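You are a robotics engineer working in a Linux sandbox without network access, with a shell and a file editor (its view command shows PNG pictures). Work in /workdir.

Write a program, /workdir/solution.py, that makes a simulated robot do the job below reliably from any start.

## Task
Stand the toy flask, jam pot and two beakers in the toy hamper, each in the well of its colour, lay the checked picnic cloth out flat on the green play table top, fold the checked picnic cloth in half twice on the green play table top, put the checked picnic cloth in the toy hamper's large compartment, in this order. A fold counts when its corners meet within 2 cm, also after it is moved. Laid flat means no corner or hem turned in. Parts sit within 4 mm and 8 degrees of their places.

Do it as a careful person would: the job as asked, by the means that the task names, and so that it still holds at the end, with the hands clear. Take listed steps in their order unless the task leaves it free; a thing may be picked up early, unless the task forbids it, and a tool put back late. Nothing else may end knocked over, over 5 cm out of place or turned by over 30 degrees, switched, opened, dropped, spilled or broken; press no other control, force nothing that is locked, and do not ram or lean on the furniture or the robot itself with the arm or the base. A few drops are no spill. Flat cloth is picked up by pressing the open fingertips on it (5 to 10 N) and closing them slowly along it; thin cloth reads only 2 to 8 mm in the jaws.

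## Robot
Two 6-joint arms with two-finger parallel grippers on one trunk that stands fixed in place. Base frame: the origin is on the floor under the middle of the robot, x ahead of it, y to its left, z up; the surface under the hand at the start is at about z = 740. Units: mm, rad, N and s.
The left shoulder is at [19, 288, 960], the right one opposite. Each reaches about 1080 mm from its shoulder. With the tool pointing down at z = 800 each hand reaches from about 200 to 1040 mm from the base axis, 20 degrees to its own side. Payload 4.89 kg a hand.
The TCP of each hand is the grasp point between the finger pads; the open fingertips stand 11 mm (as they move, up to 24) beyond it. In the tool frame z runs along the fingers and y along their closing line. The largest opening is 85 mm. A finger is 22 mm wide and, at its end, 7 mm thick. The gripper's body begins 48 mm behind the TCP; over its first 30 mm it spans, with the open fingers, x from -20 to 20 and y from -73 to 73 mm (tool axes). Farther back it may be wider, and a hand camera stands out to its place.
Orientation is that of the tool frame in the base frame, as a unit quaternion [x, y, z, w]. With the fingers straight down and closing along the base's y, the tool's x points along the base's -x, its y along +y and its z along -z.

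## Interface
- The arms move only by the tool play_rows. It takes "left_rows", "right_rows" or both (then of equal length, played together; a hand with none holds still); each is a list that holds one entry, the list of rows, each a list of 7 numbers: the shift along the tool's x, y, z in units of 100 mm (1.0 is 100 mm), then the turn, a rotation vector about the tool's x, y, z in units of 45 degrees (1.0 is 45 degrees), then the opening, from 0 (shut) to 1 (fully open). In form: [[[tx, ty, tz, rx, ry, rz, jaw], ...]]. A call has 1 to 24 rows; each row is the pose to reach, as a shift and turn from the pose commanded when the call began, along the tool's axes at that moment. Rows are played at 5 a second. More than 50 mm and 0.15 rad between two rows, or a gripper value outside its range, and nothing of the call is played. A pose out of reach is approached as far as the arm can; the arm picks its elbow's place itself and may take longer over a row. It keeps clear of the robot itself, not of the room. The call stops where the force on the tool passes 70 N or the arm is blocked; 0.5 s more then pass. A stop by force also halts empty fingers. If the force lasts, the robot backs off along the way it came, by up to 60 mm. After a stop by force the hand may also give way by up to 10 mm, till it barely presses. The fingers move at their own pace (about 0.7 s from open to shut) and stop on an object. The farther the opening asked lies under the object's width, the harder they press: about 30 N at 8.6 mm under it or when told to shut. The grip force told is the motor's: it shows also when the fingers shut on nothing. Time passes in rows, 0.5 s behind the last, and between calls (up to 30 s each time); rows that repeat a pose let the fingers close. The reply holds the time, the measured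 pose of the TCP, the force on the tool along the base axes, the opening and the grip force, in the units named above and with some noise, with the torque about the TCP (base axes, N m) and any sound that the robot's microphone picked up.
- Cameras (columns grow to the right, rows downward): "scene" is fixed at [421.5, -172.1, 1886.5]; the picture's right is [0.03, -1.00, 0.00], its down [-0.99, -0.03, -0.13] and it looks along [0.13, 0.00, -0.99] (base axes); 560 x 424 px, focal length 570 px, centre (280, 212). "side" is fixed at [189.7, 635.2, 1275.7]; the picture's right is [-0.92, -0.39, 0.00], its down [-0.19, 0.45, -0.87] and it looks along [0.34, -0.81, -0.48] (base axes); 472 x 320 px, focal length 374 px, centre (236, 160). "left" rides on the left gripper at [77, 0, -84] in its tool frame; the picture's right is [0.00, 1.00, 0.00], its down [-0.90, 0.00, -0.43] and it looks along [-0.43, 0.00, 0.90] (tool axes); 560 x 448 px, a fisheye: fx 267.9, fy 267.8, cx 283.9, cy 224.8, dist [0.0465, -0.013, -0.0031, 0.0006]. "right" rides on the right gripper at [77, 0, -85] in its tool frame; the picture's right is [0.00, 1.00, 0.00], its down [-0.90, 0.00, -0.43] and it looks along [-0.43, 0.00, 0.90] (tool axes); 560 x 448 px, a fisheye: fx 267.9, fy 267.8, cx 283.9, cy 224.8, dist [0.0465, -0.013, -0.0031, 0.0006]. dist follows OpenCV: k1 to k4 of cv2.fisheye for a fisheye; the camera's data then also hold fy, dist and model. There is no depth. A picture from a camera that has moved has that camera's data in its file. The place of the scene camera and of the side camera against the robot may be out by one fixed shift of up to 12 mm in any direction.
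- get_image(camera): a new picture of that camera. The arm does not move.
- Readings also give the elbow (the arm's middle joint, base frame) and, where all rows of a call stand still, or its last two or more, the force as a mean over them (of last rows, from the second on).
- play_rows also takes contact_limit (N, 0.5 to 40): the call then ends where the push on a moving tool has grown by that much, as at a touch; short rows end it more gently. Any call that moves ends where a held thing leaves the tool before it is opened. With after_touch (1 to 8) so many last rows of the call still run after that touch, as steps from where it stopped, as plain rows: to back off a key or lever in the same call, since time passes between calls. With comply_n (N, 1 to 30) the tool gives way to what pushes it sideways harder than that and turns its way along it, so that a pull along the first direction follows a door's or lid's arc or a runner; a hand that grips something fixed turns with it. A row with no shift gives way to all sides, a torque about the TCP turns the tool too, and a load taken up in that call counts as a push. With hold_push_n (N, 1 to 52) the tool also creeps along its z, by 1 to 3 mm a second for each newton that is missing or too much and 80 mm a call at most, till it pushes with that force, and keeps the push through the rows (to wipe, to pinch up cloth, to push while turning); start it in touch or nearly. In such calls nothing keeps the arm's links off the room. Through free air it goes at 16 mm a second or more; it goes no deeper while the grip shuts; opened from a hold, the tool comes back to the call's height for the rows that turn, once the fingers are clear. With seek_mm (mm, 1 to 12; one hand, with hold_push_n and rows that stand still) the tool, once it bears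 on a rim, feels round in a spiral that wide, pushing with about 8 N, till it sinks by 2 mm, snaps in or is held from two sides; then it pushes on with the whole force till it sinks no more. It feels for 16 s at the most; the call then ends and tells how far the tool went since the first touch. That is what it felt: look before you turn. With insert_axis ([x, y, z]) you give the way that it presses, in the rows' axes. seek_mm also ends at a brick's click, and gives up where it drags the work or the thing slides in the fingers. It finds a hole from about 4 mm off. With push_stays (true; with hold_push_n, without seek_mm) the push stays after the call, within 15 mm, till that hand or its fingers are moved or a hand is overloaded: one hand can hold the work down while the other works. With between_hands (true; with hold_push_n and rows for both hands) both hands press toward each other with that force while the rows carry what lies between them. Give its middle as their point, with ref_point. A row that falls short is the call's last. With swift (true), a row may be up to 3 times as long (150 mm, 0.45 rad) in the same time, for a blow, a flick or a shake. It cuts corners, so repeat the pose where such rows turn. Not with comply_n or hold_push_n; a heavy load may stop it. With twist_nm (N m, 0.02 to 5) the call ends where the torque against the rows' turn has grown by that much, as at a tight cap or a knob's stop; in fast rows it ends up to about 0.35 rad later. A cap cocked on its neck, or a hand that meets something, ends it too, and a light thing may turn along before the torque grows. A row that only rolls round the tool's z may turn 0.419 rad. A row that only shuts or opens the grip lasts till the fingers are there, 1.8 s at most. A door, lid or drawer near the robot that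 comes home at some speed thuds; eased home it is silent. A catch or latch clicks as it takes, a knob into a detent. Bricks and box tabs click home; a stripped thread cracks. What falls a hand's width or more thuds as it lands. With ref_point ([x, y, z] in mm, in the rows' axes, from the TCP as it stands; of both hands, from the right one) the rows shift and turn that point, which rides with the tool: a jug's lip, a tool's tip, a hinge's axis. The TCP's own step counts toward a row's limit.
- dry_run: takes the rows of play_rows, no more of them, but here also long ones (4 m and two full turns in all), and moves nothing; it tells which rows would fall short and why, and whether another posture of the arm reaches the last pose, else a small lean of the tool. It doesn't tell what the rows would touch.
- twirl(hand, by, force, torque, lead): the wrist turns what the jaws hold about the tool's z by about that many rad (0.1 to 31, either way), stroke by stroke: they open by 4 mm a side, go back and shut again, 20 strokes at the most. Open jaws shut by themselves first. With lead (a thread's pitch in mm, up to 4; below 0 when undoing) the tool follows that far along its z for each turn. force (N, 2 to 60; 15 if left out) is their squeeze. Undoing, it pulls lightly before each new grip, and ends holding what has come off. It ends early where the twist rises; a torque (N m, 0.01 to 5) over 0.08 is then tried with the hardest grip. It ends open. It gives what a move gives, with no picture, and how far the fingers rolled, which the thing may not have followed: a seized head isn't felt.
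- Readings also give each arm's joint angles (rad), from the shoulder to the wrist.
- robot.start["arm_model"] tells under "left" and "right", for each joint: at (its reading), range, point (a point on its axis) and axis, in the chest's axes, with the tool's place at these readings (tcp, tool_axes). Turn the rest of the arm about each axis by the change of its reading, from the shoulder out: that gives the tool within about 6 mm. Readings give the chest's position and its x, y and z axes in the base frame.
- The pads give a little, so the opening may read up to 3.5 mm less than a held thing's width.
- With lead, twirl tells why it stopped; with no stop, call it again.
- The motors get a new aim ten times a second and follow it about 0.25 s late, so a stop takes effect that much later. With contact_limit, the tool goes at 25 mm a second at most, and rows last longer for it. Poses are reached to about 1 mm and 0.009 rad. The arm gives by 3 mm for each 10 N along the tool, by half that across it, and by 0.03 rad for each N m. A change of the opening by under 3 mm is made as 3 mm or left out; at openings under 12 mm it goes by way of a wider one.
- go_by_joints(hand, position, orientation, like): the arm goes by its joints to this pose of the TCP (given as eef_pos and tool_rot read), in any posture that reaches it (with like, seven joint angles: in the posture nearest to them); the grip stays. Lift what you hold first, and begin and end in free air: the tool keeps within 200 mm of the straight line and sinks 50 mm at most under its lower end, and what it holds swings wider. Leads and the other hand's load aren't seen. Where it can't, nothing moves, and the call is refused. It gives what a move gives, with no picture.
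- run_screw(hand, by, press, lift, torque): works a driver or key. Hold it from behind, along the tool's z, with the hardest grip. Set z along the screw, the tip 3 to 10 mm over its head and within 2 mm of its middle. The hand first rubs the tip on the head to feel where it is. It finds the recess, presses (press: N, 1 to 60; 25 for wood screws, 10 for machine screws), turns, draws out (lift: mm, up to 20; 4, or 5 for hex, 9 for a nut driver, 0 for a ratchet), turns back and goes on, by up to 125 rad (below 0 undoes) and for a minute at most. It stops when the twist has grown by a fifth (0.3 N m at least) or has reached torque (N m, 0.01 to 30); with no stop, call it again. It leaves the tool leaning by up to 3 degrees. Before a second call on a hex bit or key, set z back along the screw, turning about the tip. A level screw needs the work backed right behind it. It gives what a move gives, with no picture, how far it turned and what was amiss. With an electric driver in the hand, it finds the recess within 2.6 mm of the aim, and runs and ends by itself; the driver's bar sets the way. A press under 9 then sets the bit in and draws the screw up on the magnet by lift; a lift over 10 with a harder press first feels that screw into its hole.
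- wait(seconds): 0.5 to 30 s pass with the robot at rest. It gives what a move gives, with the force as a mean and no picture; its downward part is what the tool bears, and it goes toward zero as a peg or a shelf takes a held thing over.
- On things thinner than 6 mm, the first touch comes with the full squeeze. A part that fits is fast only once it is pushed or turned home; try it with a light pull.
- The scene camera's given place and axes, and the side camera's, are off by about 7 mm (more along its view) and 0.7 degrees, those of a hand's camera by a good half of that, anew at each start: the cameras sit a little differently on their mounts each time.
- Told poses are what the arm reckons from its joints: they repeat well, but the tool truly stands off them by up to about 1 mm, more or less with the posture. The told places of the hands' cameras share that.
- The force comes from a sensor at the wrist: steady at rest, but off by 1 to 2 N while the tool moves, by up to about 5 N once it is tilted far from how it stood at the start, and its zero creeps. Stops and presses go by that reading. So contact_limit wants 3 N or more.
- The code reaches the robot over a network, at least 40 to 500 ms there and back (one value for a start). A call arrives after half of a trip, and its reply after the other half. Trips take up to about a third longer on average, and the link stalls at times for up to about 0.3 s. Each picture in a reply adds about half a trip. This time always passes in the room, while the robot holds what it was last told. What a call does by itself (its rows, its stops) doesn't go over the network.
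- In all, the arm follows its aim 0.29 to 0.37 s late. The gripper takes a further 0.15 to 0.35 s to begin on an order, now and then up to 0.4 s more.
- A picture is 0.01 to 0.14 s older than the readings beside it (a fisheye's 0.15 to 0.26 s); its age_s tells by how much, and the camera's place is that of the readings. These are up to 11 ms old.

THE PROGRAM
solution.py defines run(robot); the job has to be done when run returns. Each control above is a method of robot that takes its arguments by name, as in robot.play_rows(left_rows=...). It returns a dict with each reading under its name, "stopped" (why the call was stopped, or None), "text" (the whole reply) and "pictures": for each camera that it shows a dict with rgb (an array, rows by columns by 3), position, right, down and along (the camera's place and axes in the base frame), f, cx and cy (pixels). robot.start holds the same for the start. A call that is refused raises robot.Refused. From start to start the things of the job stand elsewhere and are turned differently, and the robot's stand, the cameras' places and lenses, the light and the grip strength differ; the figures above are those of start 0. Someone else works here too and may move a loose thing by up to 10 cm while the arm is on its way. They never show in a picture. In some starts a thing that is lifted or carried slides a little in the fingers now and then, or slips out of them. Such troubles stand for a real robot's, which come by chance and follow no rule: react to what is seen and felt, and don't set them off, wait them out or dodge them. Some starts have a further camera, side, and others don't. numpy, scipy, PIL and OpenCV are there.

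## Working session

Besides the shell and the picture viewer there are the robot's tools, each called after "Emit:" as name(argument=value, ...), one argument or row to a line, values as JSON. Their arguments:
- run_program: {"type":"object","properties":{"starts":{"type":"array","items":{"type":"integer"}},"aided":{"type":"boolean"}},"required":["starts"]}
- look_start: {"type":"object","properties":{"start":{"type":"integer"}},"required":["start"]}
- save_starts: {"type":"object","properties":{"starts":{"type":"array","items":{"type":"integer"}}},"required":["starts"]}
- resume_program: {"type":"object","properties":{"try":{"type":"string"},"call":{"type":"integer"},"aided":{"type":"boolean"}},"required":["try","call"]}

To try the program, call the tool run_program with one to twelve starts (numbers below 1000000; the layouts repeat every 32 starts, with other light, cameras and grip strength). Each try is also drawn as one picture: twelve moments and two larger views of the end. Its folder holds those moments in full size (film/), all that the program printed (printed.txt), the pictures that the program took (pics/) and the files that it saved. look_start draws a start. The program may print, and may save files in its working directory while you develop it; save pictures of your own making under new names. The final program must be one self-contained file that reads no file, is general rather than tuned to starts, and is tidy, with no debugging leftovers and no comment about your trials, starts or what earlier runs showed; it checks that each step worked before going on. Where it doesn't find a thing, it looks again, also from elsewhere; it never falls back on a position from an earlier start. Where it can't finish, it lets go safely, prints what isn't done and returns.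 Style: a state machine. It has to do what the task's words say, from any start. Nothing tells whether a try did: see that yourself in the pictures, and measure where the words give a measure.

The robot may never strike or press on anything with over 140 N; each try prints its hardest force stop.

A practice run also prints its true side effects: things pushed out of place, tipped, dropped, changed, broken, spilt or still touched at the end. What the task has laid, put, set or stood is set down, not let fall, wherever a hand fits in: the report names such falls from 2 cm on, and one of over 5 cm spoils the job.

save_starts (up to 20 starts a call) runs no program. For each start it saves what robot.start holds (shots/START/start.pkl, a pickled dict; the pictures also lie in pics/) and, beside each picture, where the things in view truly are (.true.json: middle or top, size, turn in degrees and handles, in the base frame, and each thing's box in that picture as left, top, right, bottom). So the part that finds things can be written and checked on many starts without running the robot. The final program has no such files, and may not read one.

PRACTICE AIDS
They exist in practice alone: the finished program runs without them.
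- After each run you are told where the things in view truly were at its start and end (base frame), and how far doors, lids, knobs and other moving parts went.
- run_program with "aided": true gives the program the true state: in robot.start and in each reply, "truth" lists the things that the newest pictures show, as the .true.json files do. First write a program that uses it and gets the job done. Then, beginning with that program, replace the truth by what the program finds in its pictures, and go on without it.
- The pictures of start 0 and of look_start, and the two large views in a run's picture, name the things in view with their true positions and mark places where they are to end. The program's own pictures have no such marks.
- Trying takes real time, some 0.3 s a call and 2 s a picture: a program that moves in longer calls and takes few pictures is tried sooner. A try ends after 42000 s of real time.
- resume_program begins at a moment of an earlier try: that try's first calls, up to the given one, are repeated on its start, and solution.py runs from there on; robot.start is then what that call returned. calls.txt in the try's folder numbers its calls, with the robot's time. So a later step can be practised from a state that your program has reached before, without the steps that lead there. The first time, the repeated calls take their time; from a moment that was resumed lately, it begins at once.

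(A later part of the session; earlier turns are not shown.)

View /workdir/dev/m.png

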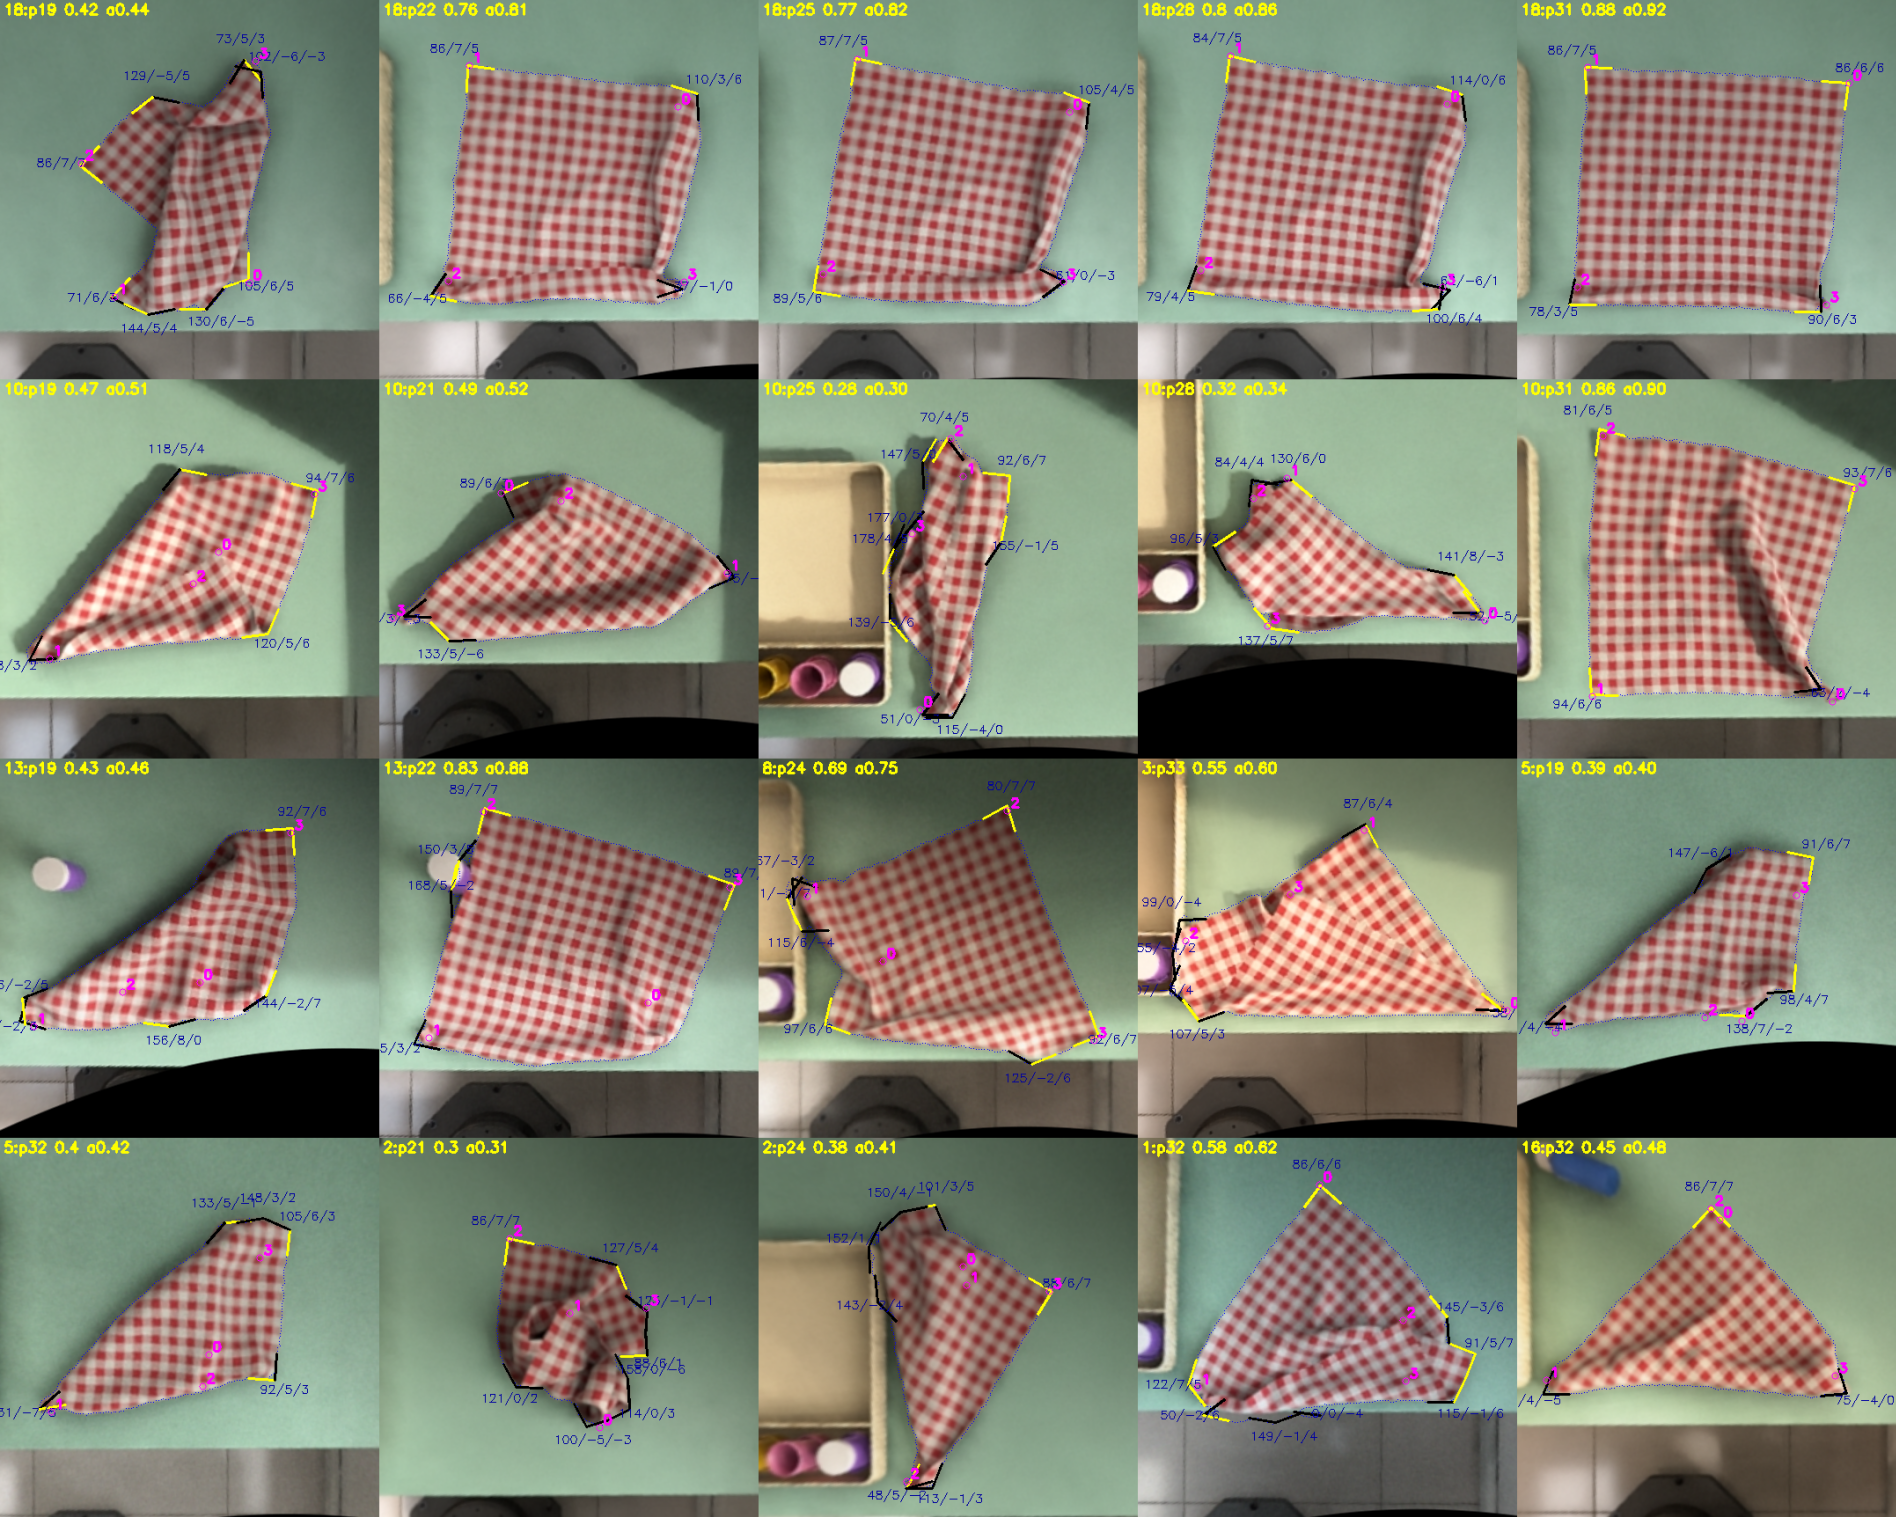

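```bash
cd /workdir && ls dev runs && wc -l dev/*.py && cat dev/b.sh && cat dev/p1_base.py
```

```text
dev:
b.sh
cl.png
col.py
crop.py
e1.py
e2.py
e3.py
e4.py
e5.py
fake.py
fit1.py
fit2.py
geo.py
hook.py
lib0.py
lib1.py
m.png
m2.png
mont.py
mp.py
p1_base.py
p2_vision.py
p3_toys.py
p4_cloth.py
r0.py
r1.py
r2.py
r3.py
r4.py
sc0.png
sc1.png
sum.py
t1.py
t2.py
vc.py
vs.py

runs:
002_start0
003_start0
003_start10
003_start13
003_start18
004_start0
004_start10
004_start13
004_start16
004_start18
004_start19
004_start2
004_start8
006_start0
006_start1
006_start14
006_start15
006_start22
006_start29
006_start3
006_start4
006_start5
006_start6
006_start7
006_start9
007_start0
007_start1
007_start10
007_start13
007_start16
007_start18
007_start2
007_start22
007_start3
007_start5
007_start8
007_start9
008_start0
009_start0
010_start0
011_start0
012_start0
013_start0
   20 dev/col.py
   11 dev/crop.py
   22 dev/e1.py
   24 dev/e2.py
   56 dev/e3.py
   52 dev/e4.py
  188 dev/e5.py
   20 dev/fake.py
   17 dev/fit1.py
   19 dev/fit2.py
   33 dev/geo.py
   37 dev/hook.py
   48 dev/lib0.py
   75 dev/lib1.py
   19 dev/mont.py
   18 dev/mp.py
  257 dev/p1_base.py
  154 dev/p2_vision.py
  132 dev/p3_toys.py
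   70 dev/p4_cloth.py
   29 dev/r0.py
   16 dev/r1.py
   22 dev/r2.py
   13 dev/r3.py
   11 dev/r4.py
   15 dev/sum.py
   18 dev/t1.py
   14 dev/t2.py
   26 dev/vc.py
   18 dev/vs.py
 1454 total
cd /workdir/dev; cat p1_base.py p2_vision.py p3_toys.py p4_cloth.py e5.py r0.py $1 hook.py > ../solution.py; python3 -m py_compile ../solution.py
"""Packs the toy hamper: four toys into their wells, then the picnic cloth, laid flat and folded twice.

Lengths are in mm and angles in rad. Hands are aimed by their tip, the point between the ends of the
shut fingers.
"""
from collections import namedtuple
from itertools import combinations, permutations

import cv2
import numpy as np
from scipy.optimize import least_squares, minimize
from scipy.spatial.transform import Rotation

LEFT, RIGHT = HANDS = ("left", "right")
UP = np.array([0.0, 0.0, 1.0])

# The robot
TIP = 24.0
FULL_OPENING = 85.0
FINGER_HALF_WIDTH = 11.0
ARM_BASE = {LEFT: np.array([60.0, 420.0, 960.0]), RIGHT: np.array([60.0, -420.0, 960.0])}
UPPER_ARM, FOREARM, WRIST_LINK, WRIST_OFFSET, WRIST_TO_TIP = 425.0, 392.0, 100.0, 134.0, 266.0
LONGEST_STRETCH = 806.0
WIDEST_ROLL = 2.7
CAMERA_MOUNT = np.array([77.0, 0.0, -84.0 - TIP])

# The table, which stands in a corner of the room
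TABLE_Z = 740.0
TABLE_HALF = np.array([245.0, 405.0])
GAP_TO_BACK_WALL, GAP_TO_SIDE_WALL, SILL_Z = 20.0, 45.0, 850.0


class Trouble(Exception):
    """A step did not go as planned; the state machine looks again and goes on from what it sees."""


class Slipped(Trouble):
    """What a hand held has left it."""


# ---------------------------------------------------------------------------------------- geometry

def norm(v):
    return np.linalg.norm(v, axis=-1)


def unit(v):
    v = np.asarray(v, float)
    return v / np.maximum(norm(v), 1e-9)[..., None]


def at(point, z):
    """The point, or the points, put at height z."""
    point = np.asarray(point, float)
    return np.concatenate([point[..., :2], np.full(point.shape[:-1] + (1,), float(z))], axis=-1)


def heading(angle):
    return np.stack([np.cos(angle), np.sin(angle)], axis=-1)


def bearing(v):
    return np.arctan2(v[..., 1], v[..., 0])


def left_of(v):
    return np.stack([-v[..., 1], v[..., 0]], axis=-1)


def wrap(angle):
    return (angle + np.pi) % (2 * np.pi) - np.pi


def turn(vector):
    return cv2.Rodrigues(np.asarray(vector, float))[0]


def turn_between(a, b):
    """The rotation vector, in the axes of a, that takes orientation a to b."""
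    return Rotation.from_matrix(a.T @ b).as_rotvec()


def pointing_down(yaw, lean=0.0):
    """Fingers down and closing across the heading yaw; lean swings them forward along that heading."""
    c, s, cl, sl = np.cos(yaw), np.sin(yaw), np.cos(lean), np.sin(lean)
    return np.array([[-c * cl, -s, c * sl], [-s * cl, c, s * sl], [-sl, 0.0, -cl]])


def leaned(rot, towards, angle):
    """The orientation with its fingers swung by the angle towards a level direction."""
    return turn(at(-left_of(unit(towards[:2])) * angle, 0)) @ rot


class Frame(namedtuple("Frame", "origin yaw")):
    """Level axes: x away from the robot, y to the left."""

    def world(self, local):
        local = np.asarray(local, float)
        ahead = heading(self.yaw)
        return self.origin + local[..., :1] * ahead + local[..., 1:2] * left_of(ahead)

    def local(self, world):
        offset = np.asarray(world, float)[..., :2] - self.origin
        ahead = heading(self.yaw)
        return np.stack([offset @ ahead, offset @ left_of(ahead)], axis=-1)


Pose = namedtuple("Pose", "tip rot opening", defaults=(None, None, None))


# ---------------------------------------------------------------------------------------- the arms

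class Posture:
    """Where an arm's links are when its hand has a given pose, as a chain of balls."""

    RADII = np.array([14, 24, 40, 44, 48, 52, 50, 50, 50, 50, 46, 46, 50, 62, 24], float)

    def __init__(self, hand, tip, rot):
        base, side = ARM_BASE[hand], 1.0 if hand == LEFT else -1.0
        along = rot[:, 2]
        centre = tip - WRIST_TO_TIP * along
        distance = max(np.hypot(*(centre - base)[:2]), WRIST_OFFSET + 1)
        angle = bearing(centre - base) + side * np.arcsin(WRIST_OFFSET / distance)
        out = np.array([np.cos(angle), np.sin(angle), 0.0])
        inward = side * np.array([out[1], -out[0], 0.0])
        link = unit(UP * (along @ out) - out * along[2])
        second = centre - WRIST_LINK * link
        first = second - WRIST_OFFSET * inward
        self.stretch = float(norm(first - base))
        self.roll = np.arctan2(link @ rot[:, 1], -link @ rot[:, 0])
        line = (first - base) / self.stretch
        reach = min((UPPER_ARM ** 2 - FOREARM ** 2 + self.stretch ** 2) / (2 * self.stretch), UPPER_ARM)
        rise = np.sqrt(UPPER_ARM ** 2 - reach ** 2)
        elbow = base + reach * line + rise * (UP * (line @ out) - out * line[2])
        self.balls = np.array([*(tip - back * along for back in (20, 55, 110, 160, 210)), centre,
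                               (centre + second) / 2, second, (first + second) / 2, first,
                               *(first + (elbow - first) * part for part in (0.25, 0.5, 0.75, 1.0)),
                               tip + rot @ CAMERA_MOUNT])

    @property
    def in_reach(self):
        return 200 < self.stretch <= LONGEST_STRETCH and abs(self.roll) <= WIDEST_ROLL

    def room_clearance(self, table):
        x, y = table.local(self.balls).T
        side_gap = np.where(self.balls[:, 2] - self.RADII > SILL_Z, GAP_TO_SIDE_WALL, 0.0)
        gaps = np.minimum(TABLE_HALF[0] + GAP_TO_BACK_WALL - x, y + TABLE_HALF[1] + side_gap)
        return float(np.min(gaps - self.RADII))

    def clearance_to(self, other):
        gaps = norm(self.balls[:, None] - other.balls) - self.RADII[:, None] - self.RADII
        return float(gaps.min())


def can_reach(hand, tip, rot, table):
    posture = Posture(hand, tip, rot)
    return posture.in_reach and posture.room_clearance(table) > 8


def reaching(hand, tip, rot, table, most=1.0):
    """The orientation leaned no more than it takes to reach the tip and clear the walls, or None."""
    for angle in np.arange(0.0, most + 0.01, 0.1):
        for towards in (tip - ARM_BASE[hand], -left_of(heading(table.yaw))):
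            candidate = leaned(rot, towards, angle)
            if can_reach(hand, tip, candidate, table):
                return candidate
    return None


def wrist_turn(hand, start, goal):
    """The turn from one pose to the other, taken the way round that the wrist's range allows."""
    vector = turn_between(start.rot, goal.rot)
    roll = Posture(hand, goal.tip, goal.rot).roll - Posture(hand, start.tip, start.rot).roll
    return vector - 2 * np.pi * unit(vector) if abs(roll - vector[2]) > 4 and norm(vector) > 0.5 else vector


class Arms:
    """The robot's controls in terms of poses in the base frame."""

    ROWS_IN_A_CALL = 24

    def __init__(self, robot):
        self.robot = robot
        self.readings = dict(robot.start)
        self.asked = {hand: min(self.width(hand), FULL_OPENING) for hand in HANDS}
        self.mount_error = {hand: np.zeros(6) for hand in HANDS}

    def rot(self, hand):
        return Rotation.from_quat(self.readings[hand + "_tool_rot"]).as_matrix()

    def tcp(self, hand):
        return np.array(self.readings[hand + "_eef_pos"], float)

    def tip(self, hand):
        return self.tcp(hand) + TIP * self.rot(hand)[:, 2]

    def width(self, hand):
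        return float(self.readings[hand + "_width"])

    def pose(self, hand):
        return Pose(self.tip(hand), self.rot(hand), self.asked[hand])

    def look(self, camera):
        reply = self.robot.get_image(camera=camera)
        self.readings.update(reply)
        return View(reply["pictures"][camera], self.mount_error.get(camera))

    def wait(self, seconds):
        self.readings.update(self.robot.wait(seconds=seconds))

    def move(self, *stations, step=42.0, hold=0, **options):
        """Goes straight from station to station, each a Pose by hand; tells whether a touch ended it."""
        now = {hand: self.pose(hand) for station in stations for hand in station}
        tracks = {hand: [] for hand in now}
        for station in stations:
            goals = {hand: Pose(*(old if new is None else new for old, new in zip(now[hand], station.get(hand, Pose()))))
                     for hand in now}
            turns = {hand: wrist_turn(hand, now[hand], goals[hand]) for hand in now}
            count = max(1, *(int(np.ceil(max(norm(goals[hand].tip - now[hand].tip) / step, norm(turns[hand]) / 0.125)))
                             for hand in now))
            for hand, goal in goals.items():
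                tip, rot, _ = now[hand]
                tracks[hand] += [Pose(tip + (goal.tip - tip) * part, rot @ turn(turns[hand] * part), goal.opening)
                                 for part in np.arange(1, count + 1) / count]
            now = goals
        return self.play({hand: track + track[-1:] * hold for hand, track in tracks.items()}, **options)

    def play(self, tracks, **options):
        length = len(next(iter(tracks.values())))
        for first in range(0, length, self.ROWS_IN_A_CALL):
            part = {hand: track[first:first + self.ROWS_IN_A_CALL] for hand, track in tracks.items()}
            rows = {hand + "_rows": [[self.row(hand, pose) for pose in track]] for hand, track in part.items()}
            try:
                reply = self.robot.play_rows(**rows, **options)
            except self.robot.Refused as refusal:
                raise Trouble(f"a move was refused: {refusal}") from refusal
            self.readings.update(reply)
            self.asked.update({hand: track[-1].opening for hand, track in part.items()})
            why = reply["stopped"]
            if why and "left the tool" in why:
                raise Slipped(why)
            if why and "contact_limit" in options:
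                return True
            if why:
                raise Trouble(why)
            for hand, track in part.items():
                off = norm(self.tip(hand) - track[-1].tip) + 200 * norm(turn_between(self.rot(hand), track[-1].rot))
                if off > 12 and "hold_push_n" not in options:
                    raise Trouble(f"the {hand} hand fell short of its pose")
        return False

    def row(self, hand, pose):
        rot = self.rot(hand)
        shift = rot.T @ (pose.tip - TIP * pose.rot[:, 2] - self.tcp(hand))
        values = (*shift / 100, *turn_between(rot, pose.rot) / (np.pi / 4), pose.opening / FULL_OPENING)
        return [round(float(value), 5) for value in values]
```

```bash
cd /workdir && cat dev/p2_vision.py dev/p3_toys.py
```

```text
# ---------------------------------------------------------------------------------------- pictures

TABLE_CHROMA = np.array([-0.20, -0.14])
OWN_FINGERS = np.array([(0, 448), (70, 328), (125, 322), (165, 266), (206, 266), (206, 335), (188, 355), (215, 392),
                        (353, 392), (380, 355), (362, 335), (362, 266), (403, 266), (443, 322), (498, 328), (560, 440),
                        (560, 448)], np.int32)
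CIRCLE = heading(np.linspace(0, 2 * np.pi, 28, endpoint=False))


def ramp(value, low, high):
    return np.clip((value - low) / (high - low), 0.0, 1.0)


class View:
    """One picture with its camera. Colours are judged against the table's green, which shows the cast."""

    def __init__(self, picture, mount_error=None):
        self.picture = picture
        self.fisheye = picture.get("model") == "fisheye"
        self.focal = np.array([picture["f"], picture.get("fy", picture["f"])])
        self.middle = np.array([picture["cx"], picture["cy"]]) - 0.5
        self.remount(np.zeros(6) if mount_error is None else mount_error)
        self.rgb = np.asarray(picture["rgb"], np.float32)
        self.log = np.log(cv2.GaussianBlur(self.rgb, (0, 0), 0.7) + 4)
        red, blue = self.log[..., 0] - self.log[..., 1], self.log[..., 2] - self.log[..., 1]
        self.green = (red + blue < -0.17) & (red < -0.02) & (blue < -0.02)
        cast = [np.median(c[self.green]) for c in (red, blue)] - TABLE_CHROMA if self.green.sum() > 2000 else (0, 0)
        self.red, self.blue = red - np.float32(cast[0]), blue - np.float32(cast[1])
        self.clear = np.ones(red.shape, np.float32)
        if self.fisheye:
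            self.clear = cv2.circle(0 * self.clear, tuple(int(c) for c in self.middle), 290, 1, -1)
            cv2.fillPoly(self.clear, [OWN_FINGERS], 0)

    def remount(self, error):
        """Corrects the camera's told place by a shift and a turn in its own axes."""
        axes = np.column_stack([self.picture[name] for name in ("right", "down", "along")])
        self.position = np.asarray(self.picture["position"]) + axes @ error[:3]
        self.axes = axes @ turn(error[3:])

    def bend(self, angle):
        return np.polyval([*self.picture["dist"][::-1], 1.0], angle ** 2)

    def project(self, points):
        seen = (np.asarray(points, float) - self.position) @ self.axes
        if not self.fisheye:
            return self.middle + self.focal * seen[..., :2] / np.maximum(seen[..., 2:], 1.0)
        angle = np.arctan2(norm(seen[..., :2]), seen[..., 2])
        return self.middle + self.focal * unit(seen[..., :2]) * (angle * self.bend(np.minimum(angle, 1.4)))[..., None]

    def on_level(self, pixels, z):
        """The points at height z that the pixels show."""
        flat = (np.asarray(pixels, float) - self.middle) / self.focal
        if self.fisheye:
            angle = norm(flat)
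            for _ in range(6):
                angle = norm(flat) / self.bend(angle)
            flat = unit(flat) * np.tan(np.minimum(angle, 1.5))[..., None]
        rays = at(flat, 1.0) @ self.axes.T
        return self.position + rays * ((z - self.position[2]) / np.minimum(rays[..., 2:], -1e-3))

    def sample(self, layers, points):
        """The values of the picture's layers at a grid of points."""
        pixels = self.project(points).astype(np.float32)
        return [cv2.remap(np.asarray(layer, np.float32), pixels, None, cv2.INTER_LINEAR) for layer in layers]

    def colour(self, name):
        """How surely, from 0 to 1, each pixel has the named colour."""
        red, blue = self.red, self.blue
        if name == "blue":
            return ramp(blue - red, 0.25, 0.55) * ramp(-red, 0.05, 0.15) * ramp(blue, 0.0, 0.15)
        if name == "yellow":
            return ramp(-blue, 0.33, 0.55) * ramp(red, -0.08, 0.0)
        if name == "purple":
            return ramp(blue, 0.1, 0.3) * ramp(red, -0.02, 0.06) * ramp(blue - red, 0.0, 0.08)
        if name == "pink":
            return ramp(red, 0.05, 0.25) * ramp(blue - 0.22 * red, -0.02, 0.04) * ramp(red - blue, -0.04, 0.04)
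        return ramp(red, 0.25, 0.45) * ramp(0.22 * red - np.abs(blue), -0.02, 0.04)


class Map:
    """A grid of points on a level; rows run along the frame's x and columns along its y."""

    def __init__(self, frame, half, pitch, z=TABLE_Z):
        self.frame, self.half, self.pitch = frame, np.asarray(half, float), pitch
        x, y = (np.arange(-h, h + pitch / 2, pitch) for h in self.half)
        self.points = at(frame.world(np.stack(np.meshgrid(x, y, indexing="ij"), axis=-1)), z)

    def world(self, cells):
        return self.frame.world(np.asarray(cells, float) * self.pitch - self.half)

    def cells(self, points):
        return (self.frame.local(points) + self.half) / self.pitch


def find_table(views, guess=None):
    """The frame in the middle of the table top: the rectangle of its size that holds the most green."""
    if guess is None:
        grid = Map(Frame(np.array([750.0, 0.0]), 0.0), (750, 1100), 6.0)
    else:
        grid = Map(guess, TABLE_HALF + 80, 3.0)
    layers = np.array([view.sample([view.green * view.clear, view.clear], grid.points) for view in views]).max(axis=0)
    votes = 2 * layers[0] - layers[1]
    size = tuple(int(round(2 * half / grid.pitch)) | 1 for half in TABLE_HALF[::-1])
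    middle = tuple((np.array(votes.shape[::-1]) - 1) / 2)
    best = (0.2, None)
    for degrees in np.arange(-30, 31, 2.0) if guess is None else np.arange(-3, 3.1, 0.5):
        turned = cv2.warpAffine(votes, cv2.getRotationMatrix2D(middle, -degrees, 1), votes.shape[::-1])
        _, score, _, cell = cv2.minMaxLoc(cv2.blur(turned, size, borderType=cv2.BORDER_CONSTANT))
        if score > best[0]:
            frame = Frame(grid.frame.origin, grid.frame.yaw + np.radians(degrees))
            best = (score, Frame(frame.world(np.array(cell[::-1]) * grid.pitch - grid.half), frame.yaw))
    return best[1]


class Patch:
    """An enlarged part of a colour layer, against which drawn outlines of a body are scored."""

    ZOOM = 3

    def __init__(self, view, layer, around, radius):
        self.view = view
        ball = view.project(around + radius * np.vstack([view.axes.T, -view.axes.T]))
        self.corner = ball.min(axis=0)
        size = np.clip(np.ptp(ball, axis=0) * self.ZOOM, 8, 1200).astype(int)
        shift = np.column_stack([np.eye(2) / self.ZOOM, self.corner])
        self.votes = cv2.warpAffine(np.asarray(layer, np.float32), shift, tuple(size),
                                    flags=cv2.INTER_LINEAR | cv2.WARP_INVERSE_MAP)

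    def cover(self, points):
        """The pixels inside the outline of the points."""
        pixels = (self.view.project(points) - self.corner) * self.ZOOM
        hull = cv2.convexHull(np.round(pixels * 16).astype(np.int32))
        return cv2.fillConvexPoly(np.zeros(self.votes.shape, np.uint8), hull, 1, shift=4)

    def fit(self, draw, start, steps):
        """The numbers for which draw covers the colour best, and how much of that drawing is coloured."""
        def misfit(numbers):
            drawn = draw(numbers)
            return -cv2.mean(self.votes, drawn)[0] * cv2.countNonZero(drawn)

        start = np.asarray(start, float)
        for scale in (1.0, -0.3):
            simplex = np.vstack([0 * start, scale * np.eye(len(start))])
            found = minimize(lambda change: misfit(start + change * steps), 0 * start, method="Nelder-Mead",
                             options={"initial_simplex": simplex, "xatol": 0.03, "fatol": np.inf, "maxfev": 150})
            start = start + found.x * steps
        return start, (1 + cv2.mean(self.votes, draw(start))[0]) / 2, -found.fun


def disc(centre, axis, radius):
    across = unit(np.cross(axis, [0.6, 0.8, 0.0] if abs(axis[2]) > 0.5 else UP))
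    return centre + radius * CIRCLE @ np.array([across, np.cross(axis, across)])


# ---------------------------------------------------------------------------------------- hamper and toys

HAMPER_HALF = np.array([130.0, 100.0])
HAMPER_FLOOR_Z, WELL_RIM_Z, HAMPER_RIM_Z = TABLE_Z + 4, TABLE_Z + 18, TABLE_Z + 30
WELL_ROW_X, WELL_RADIUS = -97.0, 18.5
COMPARTMENT, COMPARTMENT_HALF = np.array([31.0, 0.0]), np.array([94.0, 96.0])


class Toy(namedtuple("Toy", "name colour contrast well_y foot_radius top_radius body cap_radius height grip_at")):
    """A round toy: a coloured body, perhaps with a white cap on it."""

    @property
    def well(self):
        return np.array([WELL_ROW_X, self.well_y])

    def draw(self, patch, foot, axis):
        """The coloured part of the toy as the patch's camera would see it."""
        shoulder, top = foot + self.body * axis, foot + self.height * axis
        drawn = patch.cover(np.vstack([disc(foot, axis, self.foot_radius), disc(shoulder, axis, self.top_radius)]))
        if self.cap_radius and (patch.view.position - shoulder) @ axis > 0:
            drawn &= 1 - patch.cover(np.vstack([disc(end, axis, self.cap_radius) for end in (shoulder, top)]))
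        return drawn


TOYS = (Toy("flask", "blue", (-1.0, 0.0, 1.0), 72.0, 16.0, 16.0, 64.0, 14.5, 82.0, 44.0),
        Toy("jam pot", "purple", (0.2, -1.0, 0.8), -72.0, 16.5, 16.5, 40.0, 17.0, 48.0, 27.0),
        Toy("yellow beaker", "yellow", (0.5, 0.5, -1.0), 24.0, 13.5, 17.3, 50.0, 0.0, 50.0, 29.0),
        Toy("pink beaker", "pink", (0.7, -1.0, 0.3), -24.0, 13.5, 17.3, 50.0, 0.0, 50.0, 29.0))

Sighting = namedtuple("Sighting", "foot axis share score")


def rim_layer(view, toy):
    return view.rgb @ np.array(toy.contrast, np.float32)


def find_hamper(view, table, toys=TOYS):
    """The hamper's frame, from where the coloured rims of the given toys' wells line up; None if they don't."""
    grid = Map(table, TABLE_HALF + 30, 2.0, WELL_RIM_Z)
    radius = norm(np.moveaxis(np.mgrid[-13:14, -13:14], 0, -1)) * grid.pitch
    rim, around = np.abs(radius - WELL_RADIUS) < 3, (radius < 11) | (np.abs(radius - 25) < 1.5)
    kernel = (rim / rim.sum() - around / around.sum()).astype(np.float32)
    rims = [np.sqrt(np.maximum(cv2.filter2D(layer, -1, kernel), 0))
            for layer in view.sample([rim_layer(view, toy) for toy in toys], grid.points)]
    best = (3.0, None)
    for yaw in np.radians(np.arange(-40, 41, 2.0)):
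        score = 0
        for toy, layer in zip(toys, rims):
            row, column = Frame(np.zeros(2), yaw).world(toy.well) / grid.pitch
            score = score + cv2.warpAffine(layer, np.array([[1, 0, -column], [0, 1, -row]]), layer.shape[::-1])
        _, peak, _, cell = cv2.minMaxLoc(score / len(toys))
        if peak > best[0]:
            best = (peak, Frame(grid.world(cell[::-1]), table.yaw + yaw))
    return best[1]


def find_well(view, toy, hamper):
    """The middle of the well's rim, as exactly as the view shows it."""
    layer = cv2.GaussianBlur(rim_layer(view, toy) + 0.5 * view.rgb.mean(axis=-1), (0, 0), 0.8)
    spokes, radii = heading(np.linspace(0, 2 * np.pi, 48, endpoint=False)), np.arange(13.0, 24.1, 0.25)
    centre = hamper.world(toy.well)
    for _ in range(3):
        profiles, clear = view.sample([layer, view.clear], at(centre + radii[:, None, None] * spokes, WELL_RIM_Z))
        crest = radii[cv2.blur(profiles, (1, 9)).argmax(axis=0)]
        points = (centre + crest[:, None] * spokes)[clear.min(axis=0) > 0.5]
        if len(points) < 36:
            return None
        circle = least_squares(lambda c: norm(points - c[:2]) - c[2], [*centre, WELL_RADIUS], loss="cauchy", f_scale=0.6)
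        centre = circle.x[:2]
    return at(centre, WELL_RIM_Z) if np.median(np.abs(circle.fun)) < 0.8 else None


def calibrate(views, hamper):
    """The mounting error of a hand's camera and the hamper's frame that make all views of the wells agree."""
    sights = [(view, toy, find_well(view, toy, seen)) for view, seen in views for toy in TOYS]
    sights = [(view, toy, view.project(centre)) for view, toy, centre in sights if centre is not None]
    if len(sights) < 9:
        raise Trouble("the wells are not seen clearly")

    def misfit(numbers):
        frame = Frame(numbers[6:8], numbers[8])
        for view, _ in views:
            view.remount(numbers[:6])
        pixels = [view.project(at(frame.world(toy.well), WELL_RIM_Z)) - pixel for view, toy, pixel in sights]
        return np.concatenate([np.ravel(pixels) / 0.4, numbers[:3] / 5.0, numbers[3:6] / 0.008])

    found = least_squares(misfit, [*np.zeros(6), *hamper.origin, hamper.yaw], loss="soft_l1",
                          x_scale=[1, 1, 1, 0.003, 0.003, 0.003, 1, 1, 0.003])
    misfit(found.x)
    print("cal", len(sights), found.x[:3], np.degrees(found.x[3:6]), found.x[6:8], np.degrees(found.x[8]).round(2), "rms", (found.fun[:-6].std() * .4).round(2))  #DBG
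    return found.x[:6], Frame(found.x[6:8], found.x[8])


def floor_under(point, hamper):
    return HAMPER_FLOOR_Z if np.all(np.abs(hamper.local(point)) < HAMPER_HALF) else TABLE_Z


def toy_votes(view, toy, hamper):
    """Per pixel 1 for the toy's colour, -1 for any other, and 0 where its well or the dark could mislead."""
    votes = (2 * view.colour(toy.colour) - 1) * (view.log.max(axis=-1) > 3.0)
    well = [disc(at(hamper.world(toy.well), z), UP, WELL_RADIUS + 6) for z in (HAMPER_FLOOR_Z, WELL_RIM_Z)]
    return cv2.fillConvexPoly(votes.astype(np.float32), cv2.convexHull(view.project(np.vstack(well)).astype(np.int32)), 0)


def find_toy(view, toy, table, hamper):
    """Where the toy stands or lies outside its well, or None."""
    votes = toy_votes(view, toy, hamper)
    grid = Map(table, TABLE_HALF + 15, 2.0, TABLE_Z + toy.body / 2)
    coloured = cv2.blur(view.sample([np.maximum(votes, 0)], grid.points)[0], (15, 15))
    _, share, _, cell = cv2.minMaxLoc(coloured)
    if share < 0.2:
        return None
    middle = grid.world(cell[::-1])
    floor = floor_under(middle, hamper)
    patch = Patch(view, votes, at(middle, floor + toy.body / 2), toy.body * 0.6 + 22)
    place, *quality = patch.fit(lambda n: toy.draw(patch, at(n, floor), UP), middle, np.array([4.0, 4.0]))
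    return Sighting(at(place, floor), UP, *quality)


def find_held_toy(view, toy, hamper, foot, closing):
    """Where the held toy is: between the pads it can only slide and pivot about their closing line."""
    across = np.cross(closing, UP)
    patch = Patch(view, toy_votes(view, toy, hamper), foot + UP * toy.body / 2, toy.body * 0.6 + 30)

    def place(numbers):
        axis = turn(closing * numbers[2]) @ UP
        return foot + across * numbers[0] + UP * numbers[1] + (UP - axis) * toy.body / 2, axis

    numbers, *quality = patch.fit(lambda n: toy.draw(patch, *place(n)), np.zeros(3), np.array([3.0, 3.0, 0.1]))
    return Sighting(*place(numbers), *quality)
```

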